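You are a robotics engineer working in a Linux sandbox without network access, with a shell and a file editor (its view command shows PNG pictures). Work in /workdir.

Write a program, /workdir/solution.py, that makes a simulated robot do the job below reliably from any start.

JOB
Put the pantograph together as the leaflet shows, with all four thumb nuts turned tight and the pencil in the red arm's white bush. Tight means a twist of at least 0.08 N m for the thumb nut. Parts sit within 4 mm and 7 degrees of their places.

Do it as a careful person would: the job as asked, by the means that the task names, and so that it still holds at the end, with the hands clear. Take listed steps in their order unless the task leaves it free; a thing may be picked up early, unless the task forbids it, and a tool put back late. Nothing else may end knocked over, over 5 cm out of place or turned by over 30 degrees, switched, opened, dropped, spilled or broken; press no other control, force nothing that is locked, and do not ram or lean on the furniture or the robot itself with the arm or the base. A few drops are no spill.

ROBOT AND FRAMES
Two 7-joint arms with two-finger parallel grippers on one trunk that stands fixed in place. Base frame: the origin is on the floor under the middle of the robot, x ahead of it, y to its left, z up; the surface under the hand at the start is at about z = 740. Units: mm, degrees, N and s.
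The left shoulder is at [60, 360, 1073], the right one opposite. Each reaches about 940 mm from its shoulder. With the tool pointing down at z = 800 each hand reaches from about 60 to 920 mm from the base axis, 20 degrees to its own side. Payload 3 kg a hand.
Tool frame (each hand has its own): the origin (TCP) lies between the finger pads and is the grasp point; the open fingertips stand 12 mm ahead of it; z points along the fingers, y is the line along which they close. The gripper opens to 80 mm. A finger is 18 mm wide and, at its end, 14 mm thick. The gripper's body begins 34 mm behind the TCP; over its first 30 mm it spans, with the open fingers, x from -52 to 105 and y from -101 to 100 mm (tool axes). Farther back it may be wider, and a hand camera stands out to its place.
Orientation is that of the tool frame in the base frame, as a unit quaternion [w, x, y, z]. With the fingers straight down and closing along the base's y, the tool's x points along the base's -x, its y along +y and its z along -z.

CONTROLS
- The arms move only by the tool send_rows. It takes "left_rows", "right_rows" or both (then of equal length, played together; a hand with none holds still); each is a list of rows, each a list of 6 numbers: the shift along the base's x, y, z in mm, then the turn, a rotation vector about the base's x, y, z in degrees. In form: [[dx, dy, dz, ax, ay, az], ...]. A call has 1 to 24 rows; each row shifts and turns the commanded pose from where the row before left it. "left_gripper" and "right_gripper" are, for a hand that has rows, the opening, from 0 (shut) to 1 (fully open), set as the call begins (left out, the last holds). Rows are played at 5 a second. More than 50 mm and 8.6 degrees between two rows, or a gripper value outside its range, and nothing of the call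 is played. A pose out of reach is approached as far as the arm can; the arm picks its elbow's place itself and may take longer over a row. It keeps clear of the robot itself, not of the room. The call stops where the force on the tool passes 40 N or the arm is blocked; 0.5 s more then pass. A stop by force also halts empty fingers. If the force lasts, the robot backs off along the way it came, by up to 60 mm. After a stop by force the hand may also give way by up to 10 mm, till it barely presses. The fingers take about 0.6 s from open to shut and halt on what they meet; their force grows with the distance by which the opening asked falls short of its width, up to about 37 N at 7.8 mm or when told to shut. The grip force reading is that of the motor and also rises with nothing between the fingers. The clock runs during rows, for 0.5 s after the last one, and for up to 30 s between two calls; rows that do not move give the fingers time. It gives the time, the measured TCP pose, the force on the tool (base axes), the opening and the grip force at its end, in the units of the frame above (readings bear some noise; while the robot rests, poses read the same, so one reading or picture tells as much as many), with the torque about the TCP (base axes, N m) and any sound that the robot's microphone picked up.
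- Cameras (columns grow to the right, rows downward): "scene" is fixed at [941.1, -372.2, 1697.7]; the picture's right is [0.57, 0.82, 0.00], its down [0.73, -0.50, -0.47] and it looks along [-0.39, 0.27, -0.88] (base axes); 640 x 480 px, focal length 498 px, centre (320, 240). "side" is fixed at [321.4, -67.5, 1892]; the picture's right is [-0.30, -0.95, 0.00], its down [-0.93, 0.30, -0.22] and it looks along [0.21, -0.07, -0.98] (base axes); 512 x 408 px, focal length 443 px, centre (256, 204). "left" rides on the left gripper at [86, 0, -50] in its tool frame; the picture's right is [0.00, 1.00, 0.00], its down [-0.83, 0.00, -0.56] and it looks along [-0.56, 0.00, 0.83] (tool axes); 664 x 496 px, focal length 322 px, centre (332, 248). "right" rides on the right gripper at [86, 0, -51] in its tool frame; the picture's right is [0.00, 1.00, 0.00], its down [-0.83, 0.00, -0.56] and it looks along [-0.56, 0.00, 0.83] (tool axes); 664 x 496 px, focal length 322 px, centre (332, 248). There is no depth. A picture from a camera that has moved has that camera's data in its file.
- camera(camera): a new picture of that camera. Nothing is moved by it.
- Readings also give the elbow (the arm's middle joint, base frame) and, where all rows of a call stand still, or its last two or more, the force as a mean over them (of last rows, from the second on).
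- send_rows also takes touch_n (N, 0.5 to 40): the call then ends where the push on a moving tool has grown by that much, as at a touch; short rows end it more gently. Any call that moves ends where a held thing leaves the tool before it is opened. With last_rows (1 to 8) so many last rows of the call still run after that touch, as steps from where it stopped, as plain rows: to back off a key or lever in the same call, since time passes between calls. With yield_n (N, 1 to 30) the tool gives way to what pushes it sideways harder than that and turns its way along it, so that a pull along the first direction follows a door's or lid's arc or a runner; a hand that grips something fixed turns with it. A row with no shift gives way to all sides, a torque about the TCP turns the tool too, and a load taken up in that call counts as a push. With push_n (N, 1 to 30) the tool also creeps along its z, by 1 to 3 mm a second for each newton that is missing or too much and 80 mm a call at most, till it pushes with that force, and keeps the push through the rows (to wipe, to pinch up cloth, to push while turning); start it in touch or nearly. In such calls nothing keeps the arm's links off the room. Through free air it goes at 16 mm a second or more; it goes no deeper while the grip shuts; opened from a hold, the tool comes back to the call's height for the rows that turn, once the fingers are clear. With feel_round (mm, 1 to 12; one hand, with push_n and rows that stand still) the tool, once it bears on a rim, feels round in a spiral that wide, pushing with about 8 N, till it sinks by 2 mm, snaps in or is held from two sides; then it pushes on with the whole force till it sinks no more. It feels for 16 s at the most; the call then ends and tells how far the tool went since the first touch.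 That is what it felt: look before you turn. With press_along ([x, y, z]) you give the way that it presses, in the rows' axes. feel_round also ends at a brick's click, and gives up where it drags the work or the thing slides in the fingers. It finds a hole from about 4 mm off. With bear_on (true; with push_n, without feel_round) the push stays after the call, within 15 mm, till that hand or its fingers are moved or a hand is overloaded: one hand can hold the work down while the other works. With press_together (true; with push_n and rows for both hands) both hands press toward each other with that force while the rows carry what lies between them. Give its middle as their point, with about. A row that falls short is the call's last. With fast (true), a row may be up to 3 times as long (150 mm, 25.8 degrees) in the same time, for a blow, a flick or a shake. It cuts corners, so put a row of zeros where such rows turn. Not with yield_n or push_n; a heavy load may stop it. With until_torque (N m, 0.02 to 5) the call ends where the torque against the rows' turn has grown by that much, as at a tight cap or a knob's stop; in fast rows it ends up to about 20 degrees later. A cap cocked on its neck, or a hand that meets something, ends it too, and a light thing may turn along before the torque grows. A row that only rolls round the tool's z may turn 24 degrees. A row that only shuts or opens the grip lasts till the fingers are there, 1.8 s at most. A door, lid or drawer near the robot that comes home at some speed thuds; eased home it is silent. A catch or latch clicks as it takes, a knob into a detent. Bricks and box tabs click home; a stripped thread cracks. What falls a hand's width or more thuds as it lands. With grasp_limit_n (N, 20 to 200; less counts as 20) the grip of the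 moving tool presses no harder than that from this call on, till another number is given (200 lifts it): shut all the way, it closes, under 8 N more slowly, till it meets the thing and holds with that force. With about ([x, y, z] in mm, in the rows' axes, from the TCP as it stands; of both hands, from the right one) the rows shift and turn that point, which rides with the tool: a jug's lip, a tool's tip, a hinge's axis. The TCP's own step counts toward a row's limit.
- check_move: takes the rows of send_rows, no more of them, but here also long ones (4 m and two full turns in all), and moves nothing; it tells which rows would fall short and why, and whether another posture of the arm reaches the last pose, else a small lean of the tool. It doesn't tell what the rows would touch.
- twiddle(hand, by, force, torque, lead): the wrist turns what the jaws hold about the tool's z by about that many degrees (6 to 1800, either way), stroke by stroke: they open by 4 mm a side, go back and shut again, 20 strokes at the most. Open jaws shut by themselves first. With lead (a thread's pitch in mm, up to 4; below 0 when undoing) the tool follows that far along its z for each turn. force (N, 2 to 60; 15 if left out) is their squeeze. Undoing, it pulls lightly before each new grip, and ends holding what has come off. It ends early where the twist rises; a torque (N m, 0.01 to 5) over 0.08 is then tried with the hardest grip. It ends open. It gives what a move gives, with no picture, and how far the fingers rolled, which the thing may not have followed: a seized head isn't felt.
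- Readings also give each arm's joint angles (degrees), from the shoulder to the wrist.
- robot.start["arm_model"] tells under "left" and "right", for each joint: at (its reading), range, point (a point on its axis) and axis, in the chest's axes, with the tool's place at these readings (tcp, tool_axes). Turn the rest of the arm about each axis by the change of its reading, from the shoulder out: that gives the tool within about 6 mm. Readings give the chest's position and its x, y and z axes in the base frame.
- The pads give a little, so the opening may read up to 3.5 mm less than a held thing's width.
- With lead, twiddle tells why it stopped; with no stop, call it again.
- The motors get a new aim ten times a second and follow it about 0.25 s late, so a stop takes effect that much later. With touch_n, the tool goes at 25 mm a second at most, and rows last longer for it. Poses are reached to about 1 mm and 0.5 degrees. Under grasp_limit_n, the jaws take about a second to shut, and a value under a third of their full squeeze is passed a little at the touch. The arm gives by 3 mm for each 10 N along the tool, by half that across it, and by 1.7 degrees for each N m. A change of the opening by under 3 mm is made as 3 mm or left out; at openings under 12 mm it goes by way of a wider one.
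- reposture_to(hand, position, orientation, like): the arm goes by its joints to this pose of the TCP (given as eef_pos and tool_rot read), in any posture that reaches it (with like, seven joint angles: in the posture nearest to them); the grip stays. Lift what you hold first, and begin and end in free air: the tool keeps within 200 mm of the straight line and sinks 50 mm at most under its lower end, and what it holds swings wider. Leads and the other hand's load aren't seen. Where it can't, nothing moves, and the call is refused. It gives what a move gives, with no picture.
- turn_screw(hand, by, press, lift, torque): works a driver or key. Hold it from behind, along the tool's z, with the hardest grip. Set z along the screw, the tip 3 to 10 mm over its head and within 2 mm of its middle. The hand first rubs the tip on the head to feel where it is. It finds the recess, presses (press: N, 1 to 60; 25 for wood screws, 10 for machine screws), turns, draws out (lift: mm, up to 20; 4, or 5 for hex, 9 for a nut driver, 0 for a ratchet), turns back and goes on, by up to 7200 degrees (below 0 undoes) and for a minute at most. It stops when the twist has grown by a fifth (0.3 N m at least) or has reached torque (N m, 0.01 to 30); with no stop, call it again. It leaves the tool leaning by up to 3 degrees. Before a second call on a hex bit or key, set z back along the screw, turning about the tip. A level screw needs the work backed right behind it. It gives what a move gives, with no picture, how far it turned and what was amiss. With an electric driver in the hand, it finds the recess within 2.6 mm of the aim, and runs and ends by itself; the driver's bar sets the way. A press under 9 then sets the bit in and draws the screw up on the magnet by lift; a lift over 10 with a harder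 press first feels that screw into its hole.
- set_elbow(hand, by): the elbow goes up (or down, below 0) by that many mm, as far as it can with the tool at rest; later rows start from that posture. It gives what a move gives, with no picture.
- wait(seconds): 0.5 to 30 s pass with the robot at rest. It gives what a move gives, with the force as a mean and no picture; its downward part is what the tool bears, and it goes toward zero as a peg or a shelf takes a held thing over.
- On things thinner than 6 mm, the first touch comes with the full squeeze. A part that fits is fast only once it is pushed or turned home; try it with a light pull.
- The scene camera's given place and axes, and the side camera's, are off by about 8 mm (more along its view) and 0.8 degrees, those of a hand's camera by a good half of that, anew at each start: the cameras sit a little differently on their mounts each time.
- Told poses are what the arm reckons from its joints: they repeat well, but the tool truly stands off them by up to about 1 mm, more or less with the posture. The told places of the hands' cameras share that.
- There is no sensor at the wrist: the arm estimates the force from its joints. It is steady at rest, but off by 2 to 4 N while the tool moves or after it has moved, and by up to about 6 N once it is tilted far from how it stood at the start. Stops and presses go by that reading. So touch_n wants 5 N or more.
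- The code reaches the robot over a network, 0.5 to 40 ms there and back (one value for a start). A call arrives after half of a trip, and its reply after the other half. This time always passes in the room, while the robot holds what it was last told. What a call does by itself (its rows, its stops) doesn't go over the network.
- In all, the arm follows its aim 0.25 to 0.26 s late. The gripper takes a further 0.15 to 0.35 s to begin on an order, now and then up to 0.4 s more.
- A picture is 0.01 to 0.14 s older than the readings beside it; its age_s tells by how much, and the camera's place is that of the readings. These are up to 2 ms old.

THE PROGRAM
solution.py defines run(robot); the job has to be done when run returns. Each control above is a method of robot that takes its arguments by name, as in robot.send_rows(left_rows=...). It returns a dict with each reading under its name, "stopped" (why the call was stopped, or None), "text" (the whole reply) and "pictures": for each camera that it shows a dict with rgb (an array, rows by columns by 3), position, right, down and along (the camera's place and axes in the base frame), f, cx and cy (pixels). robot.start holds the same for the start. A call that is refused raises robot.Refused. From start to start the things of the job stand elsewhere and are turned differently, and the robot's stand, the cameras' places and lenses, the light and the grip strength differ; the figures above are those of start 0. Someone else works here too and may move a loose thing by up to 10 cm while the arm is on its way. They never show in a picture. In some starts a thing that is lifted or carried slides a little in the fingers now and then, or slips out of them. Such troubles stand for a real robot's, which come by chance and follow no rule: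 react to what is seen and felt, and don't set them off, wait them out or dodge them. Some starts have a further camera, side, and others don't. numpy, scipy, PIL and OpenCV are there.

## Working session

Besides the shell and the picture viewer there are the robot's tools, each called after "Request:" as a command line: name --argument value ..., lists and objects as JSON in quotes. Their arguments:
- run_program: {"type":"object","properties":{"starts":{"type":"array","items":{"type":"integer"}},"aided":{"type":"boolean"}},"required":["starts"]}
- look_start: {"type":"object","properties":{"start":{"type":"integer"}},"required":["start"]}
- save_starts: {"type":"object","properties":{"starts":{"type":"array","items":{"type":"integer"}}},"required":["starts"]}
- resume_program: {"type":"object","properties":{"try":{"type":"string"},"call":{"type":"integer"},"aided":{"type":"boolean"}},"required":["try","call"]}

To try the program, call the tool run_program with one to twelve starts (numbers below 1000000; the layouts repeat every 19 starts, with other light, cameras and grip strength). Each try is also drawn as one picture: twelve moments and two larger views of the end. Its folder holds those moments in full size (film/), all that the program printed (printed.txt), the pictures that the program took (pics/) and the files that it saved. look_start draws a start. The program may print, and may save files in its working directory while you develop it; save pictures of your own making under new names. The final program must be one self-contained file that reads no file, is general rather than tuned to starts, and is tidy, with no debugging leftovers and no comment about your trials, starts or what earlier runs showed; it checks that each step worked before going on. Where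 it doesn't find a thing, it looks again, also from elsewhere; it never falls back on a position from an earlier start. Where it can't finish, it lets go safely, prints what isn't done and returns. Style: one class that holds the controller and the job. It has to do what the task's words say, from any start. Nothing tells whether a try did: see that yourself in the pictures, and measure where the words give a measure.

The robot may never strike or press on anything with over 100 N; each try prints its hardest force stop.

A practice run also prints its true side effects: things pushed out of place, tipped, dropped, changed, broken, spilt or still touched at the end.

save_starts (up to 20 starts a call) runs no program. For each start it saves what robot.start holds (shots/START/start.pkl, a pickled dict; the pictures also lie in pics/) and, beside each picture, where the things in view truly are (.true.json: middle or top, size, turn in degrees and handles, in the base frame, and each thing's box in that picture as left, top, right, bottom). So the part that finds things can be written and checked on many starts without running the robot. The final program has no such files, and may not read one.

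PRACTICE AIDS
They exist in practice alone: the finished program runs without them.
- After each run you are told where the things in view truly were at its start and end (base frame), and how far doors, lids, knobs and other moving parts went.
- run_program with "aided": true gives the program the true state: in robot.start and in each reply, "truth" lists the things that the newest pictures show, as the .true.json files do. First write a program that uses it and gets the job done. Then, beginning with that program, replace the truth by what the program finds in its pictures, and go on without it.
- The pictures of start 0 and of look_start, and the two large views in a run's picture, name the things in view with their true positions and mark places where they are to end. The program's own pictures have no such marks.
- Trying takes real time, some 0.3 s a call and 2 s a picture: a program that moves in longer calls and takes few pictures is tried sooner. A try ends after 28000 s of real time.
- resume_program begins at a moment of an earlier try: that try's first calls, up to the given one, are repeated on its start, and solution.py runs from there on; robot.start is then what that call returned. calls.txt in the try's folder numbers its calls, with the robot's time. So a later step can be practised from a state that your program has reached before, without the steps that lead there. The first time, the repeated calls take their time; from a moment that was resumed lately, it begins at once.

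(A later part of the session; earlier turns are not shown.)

```bash
cd /workdir && cat src/5_job.py
```

```text
    # ------------------------------------------------------------------ planning

    @staticmethod
    def holds(thing):
        """The ways to hold a thing: the TCP in its frame, the tool's yaws, the width, what it is good for, a cost."""
        def hold(spot, yaws, width, use, cost=0.0):
            return SimpleNamespace(spot=spot, yaws=yaws, width=width, use=use, cost=cost)

        yaw = heading(thing.place[:3, 0])
        if thing.kind in ARM_HOLES:
            spots = (0,) if thing.kind == "short arm" else (0, -LINK / 2, LINK / 2)
            return [hold((x, 0, z), [yaw + flip], 2 * ARM_HALF, "fit", abs(x) / 15 + cost)
                    for x, (z, cost), flip in product(spots, ((7.5, 0), (13.3, 3)), (0, 180))]
        if thing.kind == "nut":
            return [hold((0, 0, 15), AROUND, 2 * NUT_RADIUS, "fit"), hold((0, 0, 20), AROUND, 2 * NUT_RADIUS, "move", 2)]
        if is_upright(thing.place):
            faces = yaw + np.arange(0, 360, 90)
            return [hold((0, 0, 24), faces, 2 * BLOCK_HALF, "fit"), hold((0, 0, 28), faces, 2 * BLOCK_HALF, "fit", 2),
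                    hold((0, 0, 36), AROUND, 2 * PIN_RADIUS, "move")]
        yaw, body = heading(thing.place[:3, 2]), LYING[thing.kind]
        return ([hold((5.7, 0, body.thick), [yaw], 2 * BLOCK_HALF, "upend"),
                 hold((5.7, 0, body.thick), [yaw + 180], 2 * BLOCK_HALF, "move")]
                + [hold((5.7, 0, z), [yaw + flip], body.width, "move", 2) for z, flip in product(body.thin, (0, 180))]
                + [hold((5.7, y, body.length / 2), [yaw + side], body.length, "move", 4 + abs(y) / 2)
                   for y, side in product((0, -4.5, 4.5), (90, -90))])

    def awkwardness(self, hand, pose, opening, obstacles):
        """The cost of working at a pose; infinite where that can't be done."""
        strain = max(self.strain(hand, pose), self.strain(hand, shifted(pose, HOVER * UP)))
        room = self.clearance(hand, pose, opening, obstacles) if strain <= 1 else 0
        return np.inf if room < 0.6 else 4 * strain ** 2 + 6 / min(room, 12)

    def choose_stroke(self, hand, pose, obstacles):
        """The cost and the angle of the best clockwise stroke of the fingers round a nut."""
        costs = [self.awkwardness(hand, pose - pose_at(np.zeros(3), angle), 2 * NUT_RADIUS + 13, obstacles)
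                 for angle in range(0, 91, 15)]
        return min((max(costs[:count + 1]) + 6 - count, 15 * count) for count in range(2, 7))

    def choose_seat(self, hand, held, goal, obstacles, near=None):
        """The cost and the frame of the goal's seat that suits a grip best."""
        choices = []
        for seat in goal.seats:
            pose = shifted(self.pose_for(hand, seat @ inv(held.grip)), goal.drop * UP)
            cost = (self.choose_stroke(hand, pose, obstacles)[0] if goal.kind == "nut"
                    else self.awkwardness(hand, pose, held.width + 10, obstacles))
            choices.append((cost + (0 if near is None else abs(pose[5] - near[5]) / 90), seat))
        return min(choices, key=lambda choice: choice[0])

    def staging(self, kind, attitude, obstacles):
        """The goal of setting a thing down on the blank paper, to take it up again better."""
        lowest = min(body.corners[:, 2].min() for body in solids(kind, frame(axes=attitude)))
        for spot in STAGING:
            middle = carry(self.board, (*spot, 0.5))
            if all(distance_to(body, middle[None] + 12 * UP)[0] > 30 for body in obstacles if norm(body.half) < 150):
                break
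        yaws = AROUND if is_upright(attitude) else np.arange(-75, 76, 15) - heading(attitude[:, 2])
        seats = [frame(axes=turn_z(yaw) @ attitude) for yaw in yaws]
        seats = [frame(np.r_[(middle - middle_of(kind, seat))[:2], middle[2] - lowest]) @ seat for seat in seats]
        return SimpleNamespace(kind=None, seats=seats, drop=0.0)

    def plan_hold(self, hand, thing, hold, lean, obstacles, limit):
        """The cheapest yaw and opening for a hold, or None if that costs more than a limit."""
        angle, best = np.radians(abs(lean)), None
        pads = carry(thing.place, hold.spot) + (9.5 * np.sin(angle) + 4 * np.cos(angle) - FINGERTIP) * UP
        for gap, yaw in product((5.5, 2.5), hold.yaws):
            tool = frame(pads, turn_z(yaw) @ turn([0, lean, 0]) @ DOWN) @ frame((4 - FINGERTIP) * UP)
            pose, opening = self.pose_for(hand, tool), hold.width + 2 * gap
            cost = hold.cost + abs(lean) / 10 + 6 / gap + self.reluctance(hand, pose)
            if cost < limit:
                cost += self.awkwardness(hand, pose, opening, obstacles)
            if cost < limit:
                limit, best = cost, SimpleNamespace(
                    thing=thing, hand=hand, pose=pose, grip=inv(tool) @ thing.place, width=hold.width,
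                    opening=opening, use="move" if lean else hold.use, cost=cost)
        return best

    def reluctance(self, hand, pose):
        """The cost of going to a pose: higher for a long way, and where a grip has failed before."""
        failures = sum(plan.hand == hand and norm(pose - plan.pose) < 25 for plan in self.failed)
        return min(self.miss(hand, shifted(pose, HOVER * UP)) / 40, 1.5) + abs(pose[5]) / 300 + 8 * failures

    def plan_grasp(self, thing, goal, obstacles, limit):
        """The cheapest way under a limit to take a thing up, straight for its goal or by way of the paper."""
        staging = self.staging(thing.kind, thing.place[:3, :3], obstacles)
        is_staged = norm((middle_of(thing.kind, staging.seats[0]) - middle_of(thing.kind, thing.place))[:2]) < 25
        detour, best = 32 if is_staged else 12, None
        for lean, hand, hold in product(LEANS, SIDE, self.holds(thing)):
            plan = self.plan_hold(hand, thing, hold, lean, obstacles, limit - detour * bool(lean or hold.use == "move"))
            if plan is None:
                continue
            onward = {"upend": 0, "move": np.inf}.get(plan.use)
            if plan.use == "fit":
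                onward = self.choose_seat(hand, plan, goal, obstacles)[0]
            if onward > detour:
                plan.use, onward = "move", detour + self.choose_seat(hand, plan, staging, obstacles)[0]
            plan.cost += onward
            if plan.cost < limit:
                limit, best = plan.cost, plan
        return best

    def plan_drag(self, thing, goal, obstacles, limit):
        """The cheapest way under a limit to slide a lying thing lengthwise to where it can be gripped."""
        top = carry(thing.place, (BLOCK_HALF + FINGERTIP, 0, LYING[thing.kind].thick))
        points, best = carry(thing.place, LOAD_POINTS[thing.kind]), None
        for shift in np.outer((25, -25, 45, -45, 70, -70), thing.place[:3, 2]):
            if min(distance_to(body, np.vstack([points + shift / 2, points + shift])).min() for body in obstacles) < -1:
                continue
            onward = self.plan_grasp(altered(thing, place=frame(shift) @ thing.place), goal, obstacles, limit - 15)
            for hand, side, lean in product(SIDE, (90, -90) if onward else (), (0, -10, 10)):
                pose = self.pose_for(hand, frame(top, turn_z(heading(shift) + side) @ turn([0, lean, 0]) @ DOWN))
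                cost = 15 + onward.cost + norm(shift) / 30 + abs(lean) / 3 + self.reluctance(hand, pose)
                cost += max(self.awkwardness(hand, end, 0, obstacles) for end in (pose, shifted(pose, shift)))
                if cost < limit:
                    limit, best = cost, SimpleNamespace(thing=thing, hand=hand, pose=pose, shift=shift, opening=30,
                                                        use="drag", cost=cost)
        return best

    def plan_fetch(self, goal):
        """The cheapest way to get one of the loose things that a goal needs, or None."""
        best = None
        for thing in self.loose:
            if thing.kind == goal.kind:
                obstacles = self.obstacles(thing)
                best = self.plan_grasp(thing, goal, obstacles, best.cost if best else 100) or best
                if not is_upright(thing.place) and (best is None or best.cost > 35):
                    best = self.plan_drag(thing, goal, obstacles, best.cost if best else 100) or best
        return best

    # ------------------------------------------------------------------ handling

    def approach(self, goal):
        """Brings a hand over a thing that a goal needs, freshly seen from there; gives the plan to take it."""
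        fresh, looked = [], None
        for _ in range(10):
            if not any(thing.kind == goal.kind for thing in self.loose):
                self.search(goal.kind)
            plan = self.plan = self.plan_fetch(goal)
            if plan is None:
                self.loose = [thing for thing in self.loose if thing.kind != goal.kind]
                raise RuntimeError(f"no {goal.kind} can be gripped")
            hover = shifted(plan.pose, HOVER * UP)
            if looked == plan.hand and any(thing is plan.thing for thing in fresh) and self.miss(plan.hand, hover) < 20:
                return plan
            self.travel(plan.hand, hover, plan.opening)
            fresh, looked = self.inspect(plan.hand, plan.thing), plan.hand
        raise RuntimeError(f"no {goal.kind} was seen clearly")

    def descend(self, plan, opening):
        """Brings the fingers down to a plan's pose, gently for the last part."""
        hand, thing = plan.hand, plan.thing
        top = max(body.corners[:, 2].max() for body in solids(thing.kind, thing.place))
        above = shifted(plan.pose, (top + FINGERTIP + 10 - plan.pose[2]) * UP)
        self.move(hand, above, step=15, opening=opening)
        require(self.settle(hand, above), f"the {hand} hand does not reach the {thing.kind}")
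        require(self.lower(hand, plan.pose, 2.5) < 3, f"the fingers met something beside the {thing.kind}")

    def drag(self, plan):
        """Slides a thing along under the shut fingertips."""
        self.descend(plan, 0)
        self.move(plan.hand, shifted(self.pose(plan.hand), plan.shift), step=4, push_n=6)
        plan.thing.place = frame(plan.shift) @ plan.thing.place
        self.rise(plan.hand, HOVER)

    def grasp(self, plan):
        """Takes a thing up and lifts it."""
        self.descend(plan, plan.opening)
        self.settle(plan.hand, plan.pose, within=1.2)
        self.close_on(plan.hand, plan.thing.kind, plan.thing.place, plan.width)
        self.loose = [other for other in self.loose if other is not plan.thing]
        self.rise(plan.hand, HOVER)

    def close_on(self, hand, kind, place, width):
        self.set_fingers(hand, 0)
        require(max(2.0, width - 4) < self.opening(hand) < width + 2, f"the fingers did not close on the {kind}")
        tool = frame_of(self.pose(hand))
        grip = inv(tool) @ place
        squared = Rotation.align_vectors([[0, 1, 0]], [self.flat_side(kind, grip, width)])[0].as_matrix()
        grip = frame(axes=squared) @ grip
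        grip[1, 3] -= middle_of(kind, grip)[1]
        self.held[hand] = SimpleNamespace(kind=kind, grip=grip, width=width)

    @staticmethod
    def flat_side(kind, grip, width):
        """The direction in a held thing that the pads turn onto their closing line."""
        along = grip[:3, 2]
        if width > 40:
            return along * np.sign(along[1])
        if kind in ("nut", "pencil") or width < 10:
            return unit([0, 1, 0] - along * along[1])
        side = grip[:3, np.abs(grip[1, :3]).argmax()]
        return side * np.sign(side[1])

    def release(self, hand):
        held, self.held[hand] = self.held[hand], None
        self.set_fingers(hand, held.width + 9)

    def upend(self, giver):
        """Hands a thing that lay on its side to the other hand, which holds it upright; gives that hand."""
        taker, held = OTHER[giver], self.held[giver]
        meeting = {hand: pose_at([430, 0, self.table + 135], -90 * SIDE[hand], (-45 * SIDE[hand], 0)) for hand in SIDE}
        body = LYING[held.kind]
        self.go(taker, shifted(meeting[taker], -130 * axes_of(meeting[taker])[:, 2]), 26)
        self.go(giver, meeting[giver])
        self.measure_grip(giver, self.photograph(giver))
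        place = frame_of(self.pose(giver)) @ held.grip
        axes = axes_of(meeting[taker])
        require(place[:3, 2] @ axes[:, 2] < -0.94, f"the {held.kind} has turned in the fingers")
        axes = Rotation.align_vectors([-place[:3, 2]], [axes[:, 2]])[0].as_matrix() @ axes
        pose = self.pose_for(taker, frame(carry(place, body.handle * UP), axes))
        before = shifted(pose, -25 * axes[:, 2])
        self.move(taker, before, step=20)
        self.settle(taker, before)
        self.move(taker, pose, step=2.5, touch_n=6)
        require(self.miss(taker, pose) < 4, f"the {taker} hand did not get round the {held.kind}")
        self.close_on(taker, held.kind, place, body.width)
        self.held[giver] = None
        self.set_fingers(giver, 32)
        pose = self.pose(giver)
        self.move(giver, shifted(pose, -45 * axes_of(pose)[:, 2]), shifted(pose, -130 * axes_of(pose)[:, 2]), step=20)
        self.park(giver)
        return taker

    def bring_over(self, hand, goal):
        """Holds a thing just over its seat, lined up by a picture; gives the seat and the tool's pose there."""
        held = self.held[hand]
        for _ in range(4):
            cost, seat = self.choose_seat(hand, held, goal, self.obstacles(), self.pose(hand))
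            require(cost < np.inf, f"the {held.kind} can't be put in its place from this grip")
            hover = shifted(self.pose_for(hand, seat @ inv(held.grip)), (goal.entry + 14) * UP)
            self.go(hand, hover)
            view = self.photograph(hand)
            self.measure_grip(hand, view)
            pose = self.pose_for(hand, self.sight_board(hand, view) @ inv(self.board) @ seat @ inv(held.grip))
            if self.miss(hand, shifted(pose, (goal.entry + 14) * UP)) < 7:
                return seat, pose
        raise RuntimeError(f"the {held.kind} does not stay put in the fingers")

    def insert(self, hand, goal):
        """Lowers the held thing into its seat, feeling for the way in if it has to; gives the seat."""
        kind = self.held[hand].kind
        for _ in range(3):
            seat, pose = self.bring_over(hand, goal)
            above, bottom = shifted(pose, (goal.entry + 3) * UP), shifted(pose, (goal.drop or -2.5) * UP)
            self.move(hand, above, step=6)
            self.settle(hand, above, within=0.4)
            self.lower(hand, bottom, 1.3)
            if self.pose(hand)[2] - pose[2] > goal.drop + 2:
                self.send(hand, np.zeros((3, 6)), push_n=8, feel_round=3)
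                self.lower(hand, np.r_[self.pose(hand)[:2], bottom[2], pose[3:]], 1.3)
            if self.pose(hand)[2] - pose[2] < goal.drop + 2:
                return seat
            self.rise(hand, pose[2] + goal.entry + 14 - self.pose(hand)[2])
        raise RuntimeError(f"the {kind} did not go into its place")

    def set_down(self, hand):
        """Puts the held thing on the blank paper."""
        held = self.held[hand]
        attitude = axes_of(self.pose(hand)) @ held.grip[:3, :3]
        upright = np.argmax(np.abs(attitude[2])) if held.kind in ("stud", "pencil") else 2
        if held.kind == "pencil" and upright != 2:
            level = unit(UP - attitude[:, 2] * attitude[2, 2])
        else:
            level = attitude[:, upright] * np.sign(attitude[2, upright])
        attitude = Rotation.align_vectors([UP], [level])[0].as_matrix() @ attitude
        obstacles = self.obstacles()
        cost, seat = self.choose_seat(hand, held, self.staging(held.kind, attitude, obstacles), obstacles, self.pose(hand))
        require(cost < np.inf, f"the {held.kind} can't be set down")
        pose = self.pose_for(hand, seat @ inv(held.grip))
        self.go(hand, shifted(pose, 22 * UP))
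        self.lower(hand, shifted(pose, -2 * UP), 1.5)
        self.release(hand)
        self.loose.append(SimpleNamespace(kind=held.kind, place=seat))
        self.rise(hand, HOVER)

    def tighten(self, hand):
        """Runs the nut in the fingers down its thread, stroke by stroke, until it is tight."""
        start, turned, stops = self.pose(hand), 0.0, 0
        stroke, self.held[hand] = self.choose_stroke(hand, start, self.obstacles())[1], None
        while stops < 2:
            require(turned < 11 * 360, "the nut does not get tight")
            self.reading = self.robot.twiddle(hand=hand, by=stroke, lead=THREAD_PITCH, torque=0.2)
            turned += max(self.reading["fingers rolled"], 10)
            stops = stops + 1 if "torque" in (self.reading["stopped"] or "") else 0
            pose = shifted(start, -min(turned / 360 * THREAD_PITCH, THREAD_LENGTH) * UP)
            self.move(hand, pose)
            self.settle(hand, pose, within=1.2)

    def is_in_place(self, hand, kind, seat):
        """Checks by a picture from above that a thing sits in its place."""
        view = self.photograph(hand)
        expected = self.sight_board(hand, view) @ inv(self.board) @ seat
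        place = refine([view], SHAPES[kind], expected, (0.4, 0.4, 3, 1, 1, 0.5), reaches=(6, 3, 2))
        return match_score(view, SHAPES[kind], place) > 0.3 and norm((place - expected)[:3, 3]) < 3

    # ------------------------------------------------------------------ the job

    def steps(self):
        """The leaflet's steps: what is put where."""
        def goal(kind, name, at, level, yaws, entry, drop=0.0):
            seats = [self.board @ frame((*at, level), turn_z(yaw)) for yaw in yaws]
            return SimpleNamespace(kind=kind, name=name, seats=seats, entry=entry, drop=drop)

        def arm(kind, name, first, last, layer):
            level, yaw = block_top + layer * ARM_THICKNESS, heading(np.subtract(last, first))
            return goal(kind, name, np.add(first, last) / 2, level, [yaw] if kind == "red arm" else [yaw, yaw + 180],
                        pin_top - level, 0.0 if kind == "short arm" else 6.0)

        block_top, pin_top = BLOCK_HEIGHT - POCKET_DEPTH, STUD_HEIGHT - POCKET_DEPTH
        arms_top = block_top + 2 * ARM_THICKNESS
        order = ("far", "left", "right", "near")
        return ([goal("stud", f"the stud in the {name} pocket", POCKETS[name], -POCKET_DEPTH, (0, 90, 180, 270), POCKET_DEPTH)
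                 for name in order]
                + [arm("plain arm", "the long plain arm", PIVOT, POCKETS["far"], 0),
                   arm("short arm", "the lower short arm", POCKETS["near"], POCKETS["right"], 0),
                   arm("red arm", "the red arm", POCKETS["far"], BUSH, 1),
                   arm("short arm", "the upper short arm", POCKETS["near"], POCKETS["left"], 1)]
                + [goal("nut", f"the thumb nut on the {name} stud", POCKETS[name], arms_top + THREAD_LENGTH, AROUND,
                        pin_top - arms_top - THREAD_LENGTH) for name in order]
                + [goal("pencil", "the pencil in the bush", BUSH, arms_top - COLLAR[0], AROUND, COLLAR[0])])

    def attempt(self, goal):
        """One attempt to fetch a thing and fit it."""
        for _ in range(6):
            plan = self.approach(goal)
            hand = plan.hand
            if plan.use == "drag":
                self.drag(plan)
                continue
            self.grasp(plan)
            hand = self.upend(plan.hand) if plan.use == "upend" else plan.hand
            if plan.use == "fit" or (plan.use == "upend" and goal.kind == "pencil"):
                break
            self.set_down(hand)
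        require(self.held[hand], f"the {goal.kind} could not be gripped so as to fit it")
        seat = self.insert(hand, goal)
        if goal.kind == "nut":
            self.tighten(hand)
            seat = frame(-THREAD_LENGTH * UP) @ seat
        else:
            self.release(hand)
        self.rise(hand, HOVER)
        self.missed = seat[:3, 3]
        require(self.is_in_place(hand, goal.kind, seat), f"the {goal.kind} is not seen in its place")
        self.fitted.append(SimpleNamespace(kind=goal.kind, place=seat))
        self.missed, self.failed = None, []

    def recover(self):
        """Frees both hands: what they still hold is set down, and they rise clear."""
        for hand in SIDE:
            if not self.held[hand] and self.opening(hand) < 10:
                self.set_fingers(hand, 14)
            if self.pose(hand)[2] < self.table + 90:
                self.rise(hand, self.table + 100 - self.pose(hand)[2])
        for hand in SIDE:
            if self.held[hand]:
                self.park(OTHER[hand])
                self.set_down(hand)

    def complete(self, goal):
        for _ in range(8):
            try:
                self.recover()
                self.attempt(goal)
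                return True
            except (RuntimeError, self.robot.Refused) as trouble:
                print(f"{goal.name}: {trouble}")
                self.failed += [self.plan] if self.plan else []
        return False

    def run(self):
        self.survey()
        left = self.steps()
        while left and self.complete(left[0]):
            print("Done:", left.pop(0).name)
        self.recover()
        for hand in SIDE:
            self.park(hand)
        for goal in left:
            print("Not done:", goal.name)


def run(robot):
    PantographJob(robot).run()
```

```bash
cd /workdir && cat dev_tail.py dev.py build.sh sh.sh ed.py t6.py t9.py mk.py
```

```text
# ---- development wrapper
import pickle, time, traceback
np.set_printoptions(precision=1, suppress=True, linewidth=250)
LOG = []
def f6(m): return np.r_[m[:3, 3], Rotation.from_matrix(m[:3, :3]).as_rotvec(degrees=True)]
def wrapm(name, before=None, after=None):
    orig = getattr(PantographJob, name)
    def f(self, *a, **k):
        t = before(self, *a, **k) if before else None
        r = orig(self, *a, **k)
        if after: after(self, r, t, *a, **k)
        return r
    setattr(PantographJob, name, f)
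TXT = open('log.txt', 'w'); real_print = print
def print(*a, **k):
    real_print('[%d]' % CALLS[0], *a, file=TXT, flush=True)
    if not str(a[0]).startswith(('Done', ' ')): real_print('[%d]' % CALLS[0], *a)
def say(self, *a): print('  %.0fs' % self.reading['time_s'], *a)
def state(self): return {k: v for k, v in vars(self).items() if k not in ('robot', 'reading')}
def keep(self, r, t, hand):
    LOG.append(dict(call=CALLS[0], shot=SimpleNamespace(**{**vars(r), 'picture': {k: (cv2.imencode('.png', v)[1] if k == 'rgb' else v) for k, v in r.picture.items()}}),
                    state=pickle.dumps(state(self)), why=[f.name for f in traceback.extract_stack()[-9:] if f.name != 'f'],
                    read={k: v for k, v in self.reading.items() if k not in ('pictures', 'text', 'truth')}))
wrapm('shoot', after=keep)
wrapm('survey', after=lambda s, r, t: say(s, 'board', f6(s.board), 'loose', sorted(t.kind for t in s.loose)))
wrapm('descend', before=lambda s, p, o: say(s, 'grasp', p.thing.kind, p.hand, p.pose, p.use, 'w', getattr(p, 'width', None) or p.shift, p.opening, 'cost %.1f score %.2f' % (p.cost, getattr(p.thing, 'score', 0)), 'J3 %.0f' % s.reading[p.hand + '_joint angles'][2]))
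wrapm('close_on', after=lambda s, r, t, hand, *a: say(s, 'closed', s.opening(hand), s.reading[hand + '_grip_force']))
wrapm('set_down', before=lambda s, hand: say(s, 'set down', hand))
wrapm('search', before=lambda s, k: say(s, 'SEARCH', k, s.missed))
def mg(s, r, t, hand, view):
    h = s.held[hand]; say(s, 'grip change', f6(h.grip @ inv(t)), 'score %.2f' % match_score(view, SHAPES[h.kind], view.tool @ h.grip), 'open', s.opening(hand))
wrapm('measure_grip', before=lambda s, hand, v: s.held[hand].grip.copy(), after=mg)
wrapm('sight_board', after=lambda s, r, t, *a: say(s, 'board off', f6(inv(s.board) @ r)))
wrapm('lower', after=lambda s, r, t, hand, goal, step: say(s, 'lowered, left %.1f' % r, (s.pose(hand) - goal)[[0, 1, 3, 4, 5]], 'F', s.reading[hand + '_ft_force'], (s.reading['stopped'] or '')[-0:][:24]))
def snd(s, r, t, hand, rows, opening=None, **k):
    if 'feel_round' in k: say(s, 'FEEL', r)
    elif r and 'touch_n' not in k: say(s, 'STOP', r)
wrapm('send', after=snd)
def iip(s, r, t, hand, kind, seat):
    v = s.develop(LAST[0]); e = s.sight_board.__wrapped__(s, hand, v) @ inv(s.board) @ seat if False else seat
    p = refine([v], SHAPES[kind], e, (0.4, 0.4, 3, 1, 1, 0.5), reaches=(6, 3, 2)); say(s, 'in place', r, f6(inv(e) @ p), '%.2f' % match_score(v, SHAPES[kind], p))
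LAST = [None]; wrapm('shoot', after=lambda s, r, t, h: LAST.__setitem__(0, r)); wrapm('is_in_place', after=iip)
CALLS = [0]
class Counted:
    def __init__(s, r): s.r = r
    def __getattr__(s, n):
        a = getattr(s.r, n)
        if n in ('start', 'Refused'): return a
        def f(**k):
            CALLS[0] += 1; r = a(**k)
            if n == 'twiddle': TW.append((round(r['fingers rolled']), r['strokes'], (r['stopped'] or '')[:60]))
            if n == 'set_elbow': print('   set_elbow', r[k['hand'] + '_joint angles'])
            for key in r:
                if 'sound' in key or 'heard' in key: print('   SOUND', CALLS[0], r[key])
            return r
        return f
TW = []
def tw(s, r, t, *a): say(s, 'twiddles', len(TW), sum(x[0] for x in TW), TW[:2], TW[-3:], s.pose(a[0])); TW.clear()
wrapm('tighten', after=tw)
if FAST:
    PantographJob.tighten = lambda s, hand: s.release(hand)
    iip0 = PantographJob.is_in_place
    PantographJob.is_in_place = lambda s, hand, kind, seat: iip0(s, hand, kind, frame(THREAD_LENGTH * UP * (kind == 'nut')) @ seat)
def run(robot):
    job = PantographJob(Counted(robot)); t = time.time()
    try: job.run()
    except Exception: print(traceback.format_exc()[-900:])
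    pickle.dump(LOG, open('log.pkl', 'wb')); print('pictures', len(LOG), 'calls', CALLS[0], 'real %.0f' % (time.time() - t))
import sys,time
from data import *
from PIL import Image
for f in ('1_head','2_vision'): exec(open('/workdir/src/%s.py'%f).read())
def told(pic): return frame(pic['position'],Rotation.from_matrix(np.transpose([pic['right'],pic['down'],pic['along']])).as_matrix())
def view_of(l,tint=np.ones(3),mount=np.zeros(6)):
    pic=l['pic']; cam=told(pic); tool=cam@inv(frame(CAMERA_PLACE,CAMERA_AXES))
    v=make_view(pic['rgb']/tint,cam@nudged(np.eye(4),mount),pic['f'],(pic['cx']-.5,pic['cy']-.5),np.ones(pic['rgb'].shape[:2],np.uint8))
    f=FINGER_OUTLINE+[0,l['read'][l['hand']+'_opening']/2,0]
    v=hiding(v,[carry(tool,f),carry(tool,f*[1,-1,1])],3); v.tool=tool; v.told=cam; v.hand=l['hand']; return v
COL=dict(table=(0,110,110),brass=(255,220,0),red=(255,0,0),wood=(130,70,30),pale=(60,120,40),white=(200,200,200),black=(30,30,200),grey=(55,55,55))
def paint(v): return np.clip(sum(v.maps[k][...,None]*np.array(c) for k,c in COL.items())*(.4+.6*v.seen[...,None]),0,255).astype(np.uint8)
def draw(v,items,k=2,im=None):
    if im is None: im=cv2.resize(np.clip(v.rgb*(.5+.5*v.seen[...,None])*1.25,0,255).astype(np.uint8),None,fx=k,fy=k,interpolation=cv2.INTER_CUBIC)
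    for it in items:
        for r in outline(v,SHAPES[it[0]] if isinstance(it[0],str) else it[0],it[1]):
            for p in r.pixels:
                if abs(p).max()<3000: cv2.circle(im,tuple(np.round(((p+.5)*k-.5)*16).astype(int).tolist()),8,it[2] if len(it)>2 else (0,255,0),-1,cv2.LINE_AA,4)
    return im
def crop(v,im,P,r,k=2):
    c=((project(v,np.array(P,float))+.5)*k).astype(int); im=np.pad(im,((600,600),(600,600),(0,0))); c=np.clip(c,-200,1500)+600
    return im[c[1]-r:c[1]+r,c[0]-r:c[0]+r]
def tints(D): return {h:table_tint([l['pic']['rgb'] for l in D['log'] if l['hand']==h and l['tag']=='survey']) for h in SIDE}
exec(''.join(open('/workdir/src/%s.py'%f).read() for f in ('3_motion','4_world','5_job')))
def job_of(s,D):
    C=pickle.load(open('cal.pkl','rb')); t,M,BB=C[s]
    j=PantographJob(SimpleNamespace(start=pickle.load(open('shots/0/start.pkl','rb'))))
    j.tint=t; j.mount={h:nudged(np.eye(4),M[h]) for h in SIDE}; j.board=BB['right']; j.table=j.board[2,3]-14
    for l in D['log']:
        c=told(l['pic']); l['shot']=SimpleNamespace(hand=l['hand'],picture=l['pic'],told=c,tool=c@inv(frame(CAMERA_PLACE,CAMERA_AXES)),opening=l['read'][l['hand']+'_opening'])
    return j
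NAME={'joint stud':'stud','thumb nut':'nut','weighted pencil':'pencil','short arm':'short arm','long plain arm':'plain arm','long red arm':'red arm'}
def log_of(run):
    Lg=pickle.load(open(glob.glob('runs/%s*/log.pkl'%run)[0],'rb'))
    return Lg
ST=pickle.load(open('shots/0/start.pkl','rb'))
def at(l):
    j=PantographJob(SimpleNamespace(start=ST)); vars(j).update(pickle.loads(l['state'])); j.reading=l['read']
    s=SimpleNamespace(**vars(l['shot'])); s.picture=dict(s.picture,rgb=cv2.imdecode(s.picture['rgb'],1))
    return j,s,j.develop(s)
def sheet_of(ims,n,name='view/m.png'):
    ims=list(ims); ims+=[ims[0]*0]*(-len(ims)%n); Image.fromarray(np.vstack([np.hstack(ims[i:i+n]) for i in range(0,len(ims),n)])).save(name)
def f6(m): return np.r_[m[:3, 3], Rotation.from_matrix(m[:3, :3]).as_rotvec(degrees=True)]
#!/bin/sh
cd /workdir; cat src/[1-5]_*.py > solution.py
[ "$1" = dev ] && { echo "FAST = False" >> solution.py; cat dev_tail.py >> solution.py; }
[ "$1" = fast ] && { echo "FAST = True" >> solution.py; cat dev_tail.py >> solution.py; }
[ -n "$2" ] && cat $2 >> solution.py
python -c "import ast;ast.parse(open('solution.py').read())"; wc -l solution.py
sh () 
{ 
    awk -F'[][]' -v a=$2 -v b=$3 '$2>=a && $2<=b' runs/$1*/log.txt | grep -v "board off" | sed 's/; the commanded pose is now the measured one//; s/stopped in row/row/' | cut -c1-170
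}
class F:
    def __init__(s,p): s.p='/workdir/'+p; s.s=open(s.p).read()
    def rep(s,a,b,n=1):
        assert s.s.count(a)>=1,('missing',a)
        assert n==0 or s.s.count(a)==n,('count',s.s.count(a),a)
        s.s=s.s.replace(a,b); return s
    def cut(s,a,b,new):
        i=s.s.index(a); k=s.s.index(b,i+1) if b else len(s.s); s.s=s.s[:i]+new+s.s[k:]; return s
    def __enter__(s): return s
    def __exit__(s,t,*a):
        if not t: open(s.p,'w').write(s.s)
from dev import *
L=pickle.load(open('layouts.pkl','rb')); st=pickle.load(open('shots/0/start.pkl','rb'))
def world(s):
    T=L[s]; get=lambda n:[t for t in T if t['name']==n]
    j=PantographJob(SimpleNamespace(start=st)); hc=np.array(get('stud holder')[0]['centre'])
    j.board=frame([hc[0]-100,hc[1]+325,754]); j.holder=frame([*hc[:2],740],turn_z(get('stud holder')[0]['yaw']+90))
    lf=(get('leaflet') or [dict(centre=[hc[0]+230,hc[1]+250],yaw=-90)])[0]; R=turn_z(lf['yaw']+90)
    j.leaflet=frame(np.r_[lf['centre'][:2],743]-R[:,0]*95.5,R@turn([0,-62,0]))
    for t in T:
        k=NAME.get(t['name']); c=np.array(t['centre'],float)
        if not k: continue
        if t['tilt']>45: p=frame(c,turn_z(t['yaw']-90)@turn([0,90,0]))@frame(-UP*(30 if k=='pencil' else 23))@frame(axes=turn_z(180))
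        else: p=frame([*c[:2],755 if 'arm' in k else 740],turn_z(t['yaw']))
        j.loose.append(SimpleNamespace(kind=k,place=p,score=1))
    return j
def simulate(j):
    out=[]
    for g in j.steps():
        o=''
        for _ in range(4):
            plan=j.plan_fetch(g)
            if plan and plan.use=='drag': o+='D%s%.0f(%.0f)'%(plan.hand[0],plan.cost,norm(plan.shift)); plan.thing.place=frame(plan.shift)@plan.thing.place; continue
            if not plan: o+='NONE' if any(th.kind==g.kind for th in j.loose) else '?'; break
            j.loose=[x for x in j.loose if x is not plan.thing]; o+='%s%s%s%.0f'%(plan.hand[0].upper(),plan.use[0],'^%.0f:'%norm(plan.pose[3:5]) if norm(plan.pose[3:5])>1 else '',plan.cost)+('w%.0f'%plan.width if plan.use=='move' else '')
            if plan.use=='fit' or (plan.use=='upend' and g.kind=='pencil'): break
            sg=j.staging(g.kind,plan.thing.place[:3,:3] if plan.use=='move' else np.eye(3),j.obstacles())
            seat=j.choose_seat(plan.hand,plan,sg,j.obstacles())[1] if plan.use=='move' else sg.seats[0]
            j.loose.append(SimpleNamespace(kind=g.kind,place=seat))
        out.append(o); j.fitted.append(SimpleNamespace(kind=g.kind,place=frame(-THREAD_LENGTH*UP*(g.kind=='nut'))@g.seats[0]))
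    return out
def plot(j):
    im=np.full((750,600,3),255,np.uint8)
    for b in j.obstacles():
        P=b.corners[:,:2]; h=cv2.convexHull(np.c_[(600-P[:,1])/2,(1000-P[:,0])/2].astype(np.int32)); cv2.polylines(im,[h],True,(0,0,0),1)
    for t in j.loose:
        if t.kind=='pencil': p=t.place[:3,3]; cv2.circle(im,(int((600-p[1])/2),int((1000-p[0])/2)),2,(255,0,0),-1)
    return im[:420]
if __name__=='__main__':
    ims=[]
    for s in map(int,sys.argv[1:]) if sys.argv[1:] else range(19):
        j=world(s); im=plot(j); cv2.putText(im,str(s),(5,20),0,.7,(255,0,0),2); ims.append(im); t0=time.time()
        print(s,' '.join(simulate(j)),'t%.0f'%(time.time()-t0),flush=True)
    ims+=[ims[0]*0]*(-len(ims)%4); Image.fromarray(np.vstack([np.hstack(ims[i:i+4]) for i in range(0,len(ims),4)])).save('view/lay.png')
# usage: t9.py run:call[:r] ...   shows pictures with the model overlay
from dev import *
ims=[]; cache={}
for a in sys.argv[1:]:
    run,call,*r=a.split(':'); r=int(r[0]) if r else 0
    if run not in cache: cache={run:log_of(run)}
    l=min(cache[run],key=lambda l:abs(l['call']-int(call))); j,s,v=at(l); h=j.held[s.hand]; items=[]
    if h:
        items.append((h.kind,v.tool@h.grip,(255,0,255))); j.measure_grip(s.hand,v); items.append((h.kind,v.tool@h.grip))
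    items+=[(t.kind,t.place,(0,255,255)) for t in j.fitted]+[(t.kind,t.place,(255,255,0)) for t in j.loose]
    if j.board is not None: items.append(('board',j.board,(0,120,255)))
    print(run,l['call'],l['why'][-4:-1],s.hand,v.tool[:3,3])
    if r: im=cv2.resize(crop(v,draw(v,items,k=2),v.tool[:3,3]+v.tool[:3,2]*10,r),(496,496),interpolation=cv2.INTER_AREA); im=np.pad(im,((0,0),(84,84),(0,0)))
    else: im=draw(v,items,k=1)
    cv2.putText(im,'%s %d'%(run[-2:],l['call']),(5,20),0,.6,(255,255,0),2); ims.append(im)
sheet_of(ims,min(3,len(ims)))
# collects picture sets from runs into small pickles
from dev import *
out={'held':[], 'placed':[], 'inspect':[]}
for d in sorted(sum((glob.glob(a) for a in sys.argv[1:]),[])):
    try: Lg=pickle.load(open(d+'/log.pkl','rb'))
    except Exception: continue
    for l in Lg:
        st=pickle.loads(l['state']); l['run']=d[5:]
        if st['held'][l['shot'].hand]: out['held'].append(l)
        elif 'is_in_place' in l['why']: out['placed'].append(l)
        elif 'inspect' in l['why']: out['inspect'].append(l)
for k,v in out.items(): pickle.dump(v,open('set_%s.pkl'%k,'wb')); print(k,len(v))
```

```bash
cd /workdir && source sh.sh; sh 014_start43 280 420; echo ------; sh 014_start46 55 85; echo -----; sh 014_start54 250 325; echo ------; sh 014_start55 375 410
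```

```text
[280]   470s lowered, left 1.4 [-0.1  0.4 -0.1  0.1  0.1] F [-2.1, -0.7, -0.1] row 18 (right
[285]   482s grasp pencil left [397.4 -64.8 768.5   0.   -0.  -74.4] upend w 16.0 27.0 cost 5.1 score 0.65 J3 8
[291]   490s lowered, left 0.4 [ 1.   0.3  0.2 -0.1 -0.2] F [-0.9, 1.1, 0.0] 
[292]   491s closed 14.8 43.1
[293] the pencil in the bush: the right hand found no clear way
[293]   493s set down left
[295]   499s lowered, left 1.5 [ 0.9 -0.2 -0.2  0.1 -0. ] F [-1.3, 1.8, 1.0] row 17 (left 
[299]   503s grasp pencil left [399.3 -66.  768.5   0.   -0.  -74.4] upend w 16.0 27.0 cost 13.1 score 0.68 J3 10
[301]   508s lowered, left -0.0 [-0.4  0.5  0.1  0.1 -0. ] F [-1.8, 1.7, -0.7] 
[302]   509s closed 14.8 43.6
[303] the pencil in the bush: the right hand found no clear way
[303]   511s set down left
[305]   516s lowered, left 1.6 [ 0.  -0.6 -0.1 -0.5 -0. ] F [-0.9, 0.9, 0.7] row 17 (left 
[309]   520s grasp pencil left [397.8 -66.6 768.5   0.   -0.  -74.5] upend w 16.0 27.0 cost 21.1 score 0.67 J3 10
[312]   526s lowered, left -0.3 [ 0.3 -0.8  0.1 -0.4  0.1] F [-1.2, 1.6, 0.8] 
[313]   528s closed 14.8 42.8
[314] the pencil in the bush: the right hand found no clear way
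[314]   529s set down left
[316]   535s lowered, left 1.7 [ 1.2 -0.3 -0.1 -0.2  0.1] F [-1.9, 2.2, 0.4] row 17 (left 
[320]   539s grasp pencil left [399.4 -66.  768.5   0.   -0.  -75.5] upend w 16.0 27.0 cost 29.1 score 0.69 J3 12
[322]   544s lowered, left 0.5 [-0.  -0.5  0.2  0.   0. ] F [-0.5, 1.7, 1.0] 
[323]   546s closed 14.8 43.2
[324] the pencil in the bush: the right hand found no clear way
[324]   547s set down left
[326]   553s lowered, left 1.9 [ 0.7  0.1  0.   0.  -0. ] F [-1.4, 1.7, 0.8] row 17 (left 
[331]   565s grasp pencil right [398.4 -67.8 782.8   0.   -0.   13.6] drag w [  5.9 -24.3  -0. ] 30 cost 23.0 score 0.65 J3 16
[337]   573s lowered, left -0.2 [-0.2  0.2 -0.   0.3 -0.1] F [-0.4, -0.6, 0.0] 
[369] the pencil in the bush: no pencil was seen clearly
[374]   689s grasp pencil left [403.3 -88.8 782.8   0.   -0.   14.1] drag w [  6.1 -24.2  -0. ] 30 cost 23.4 score 0.70 J3 1
[380]   697s lowered, left -0.4 [0.  0.2 0.  0.  0.2] F [-0.2, 1.7, -0.3] 
[384]   704s grasp pencil left [ 410.2 -108.9  768.5    0.    -0.   -75.4] upend w 16.0 27.0 cost 5.2 score 0.70 J3 16
[387]   711s lowered, left -0.0 [-0.3 -0.1 -0.2  0.3 -0.1] F [-1.6, 1.5, -0.1] 
[388]   712s closed 14.8 42.4
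[389] the pencil in the bush: the right hand found no clear way
[389]   714s set down left
[391]   719s lowered, left 1.6 [-0.1 -0.3 -0.3  0.1 -0. ] F [-0.5, 2.4, 4.5] 
[395]   727s grasp pencil left [396.8 -67.5 782.8   0.   -0.   14.9] drag w [-11.6  43.5   0. ] 30 cost 23.9 score 0.69 J3 3
[397]   731s lowered, left -0.1 [-0.2  0.2  0.3 -0.4  0.2] F [-0.7, 1.8, 0.2] 
[401]   740s grasp pencil left [386.1 -25.1 768.5   0.   -0.  -74.6] upend w 16.0 27.0 cost 5.1 score 0.68 J3 17
[403]   745s lowered, left -0.5 [0.4 0.1 0.1 0.1 0.3] F [-0.8, 1.4, 1.1] 
[404]   746s closed 14.8 43.0
[408]   755s grip change [-0.1 -0.1  1.  -0.   1.2  0.5] score 0.44 open 14.8
[412]   762s closed 6.7 43.3
[417]    set_elbow [55.6, 11.8, -23.4, 143.4, 11.2, 26.0, -68.2]
[418]   773s grip change [-0.3 -0.3 -1.1  0.1  0.3  0. ] score 0.36 open 6.7
------
[59]   116s lowered, left -0.5 [ 0.5 -1.   0.2  0.1  0.3] F [0.6, -0.2, 0.4] 
[61]   118s closed 15.2 37.7
[64]    set_elbow [37.9, -17.2, -15.9, 155.7, 55.4, 38.7, -100.3]
[68] the stud in the left pocket: the right hand did not get to its goal
[70]   131s set down left
[72]   138s lowered, left 1.5 [ 0.7  0.4  0.1  0.2 -0. ] F [-0.4, -0.9, 3.6] 
[76]   142s grasp stud left [548.9 -11.3 768.6   0.   -0.  -75.3] upend w 16.0 27.0 cost 4.6 score 0.55 J3 27
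[82]   151s lowered, left 1.0 [ 0.4 -0.2  0.2  0.  -0.1] F [-0.2, -0.3, 1.6] 
[83]   152s closed 15.2 37.4
-----
[250]   404s grip change [ 0.1  0.4 -0.2  0.  -0.3  0. ] score 0.66 open 23.4
[256]   412s lowered, left 2.5 [ 0.   0.2 -0.4  0.2 -0.2] F [-0.7, -0.4, 4.9] 
[259]   415s in place True [-0.2  0.   0.2 -0.1 -0.7 -0. ] 0.93
[259] Done: the thumb nut on the right stud
[261]   419s grasp nut right [ 525.1 -362.8  754.3    0.    -0.     0. ] fit w 24.8 35.8 cost 3.7 score 0.86 J3 -5
[263]   423s lowered, left 1.1 [ 0.   0.1  0.1 -0.1 -0.1] F [1.9, 2.0, 0.6] 
[264] the thumb nut on the near stud: the fingers did not close on the nut
[270]   432s grasp nut right [ 527.2 -281.4  754.3    0.    -0.    -0. ] fit w 24.8 35.8 cost 3.7 score 0.86 J3 -2
[273]   437s lowered, left -0.4 [ 0.6  0.6  0.1 -0.2  0.3] F [0.2, 3.0, 1.5] 
[274]   438s closed 24.3 23.5
[277]   443s grip change [ 0.1  0.4 -0.4 -0.1 -0.4  0. ] score 0.68 open 24.3
[283]   450s lowered, left 2.7 [ 0.4  0.1  0.3 -0.2  0.1] F [-2.2, -0.5, 4.5] 
[286]   454s in place True [-0.3  0.4  0.4 -0.5 -0.8  0. ] 0.81
[286] Done: the thumb nut on the near stud
[290]   466s grasp pencil left [ 358.3 -233.7  752.9    0.    -0.   -55.7] upend w 16.0 27.0 cost 4.9 score 0.77 J3 15
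[295]   473s lowered, left 0.1 [ 0.8 -0.2  0.1  0.1 -0. ] F [-0.7, -1.1, -0.7] 
[296]   474s closed 14.7 23.4
[306] the pencil in the bush: the right hand did not get to its goal
[308]   487s set down left
[310]   493s lowered, left 1.2 [ 0.  -0.   0.2  0.1 -0.1] F [-2.3, 0.7, 1.5] 
[314]   498s grasp pencil left [449.2  36.3 767.4   0.   -0.  -60.3] upend w 16.0 27.0 cost 5.3 score 0.72 J3 16
[316]   502s lowered, left 0.2 [ 0.5  0.8 -0.2 -0.  -0.4] F [-1.7, -2.6, -0.2] 
[317]   504s closed 15.0 23.4
[321]    set_elbow [0.6, 16.0, 40.3, 138.8, 91.6, 23.9, -137.9]
[322]   514s grip change [-0.2 -0.1 -0.3  0.   1.1  0.2] score 0.42 open 15.0
------
[376]   636s lowered, left 3.2 [ 0.7 -0.3 -0.1  0.2  0.1] F [-0.3, 0.4, 1.1] row 9 (left h
[379]   638s in place True [-0.6 -1.5  0.3  1.7 -1.1  0. ] 0.82
[379] Done: the thumb nut on the near stud
[381]   641s grasp pencil left [ 423.9 -101.8  753.6    0.    -0.   -34.4] upend w 16.0 27.0 cost 4.8 score 0.75 J3 22
[383]   646s lowered, left -0.1 [-0.6  0.  -0.2 -0.2  0.3] F [1.1, 0.1, 1.9] 
[384]   647s closed 14.7 31.5
[390] the pencil in the bush: the right hand did not get to its goal
[392]   659s set down left
[394]   666s lowered, left 1.1 [ 0.2 -0.3 -0.1 -0.1  0.2] F [0.3, 1.2, 3.8] 
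[398]   670s grasp pencil left [350.4  87.5 768.1   0.   -0.  -30.2] upend w 16.0 27.0 cost 4.9 score 0.69 J3 26
[404]   679s lowered, left -0.5 [-1.6  0.3  0.4 -0.3 -0.1] F [0.9, -0.2, 0.7] 
[406]   681s closed 14.7 31.4
[410]    set_elbow [32.2, 12.3, 7.7, 139.0, 95.1, 31.6, -137.8]
```

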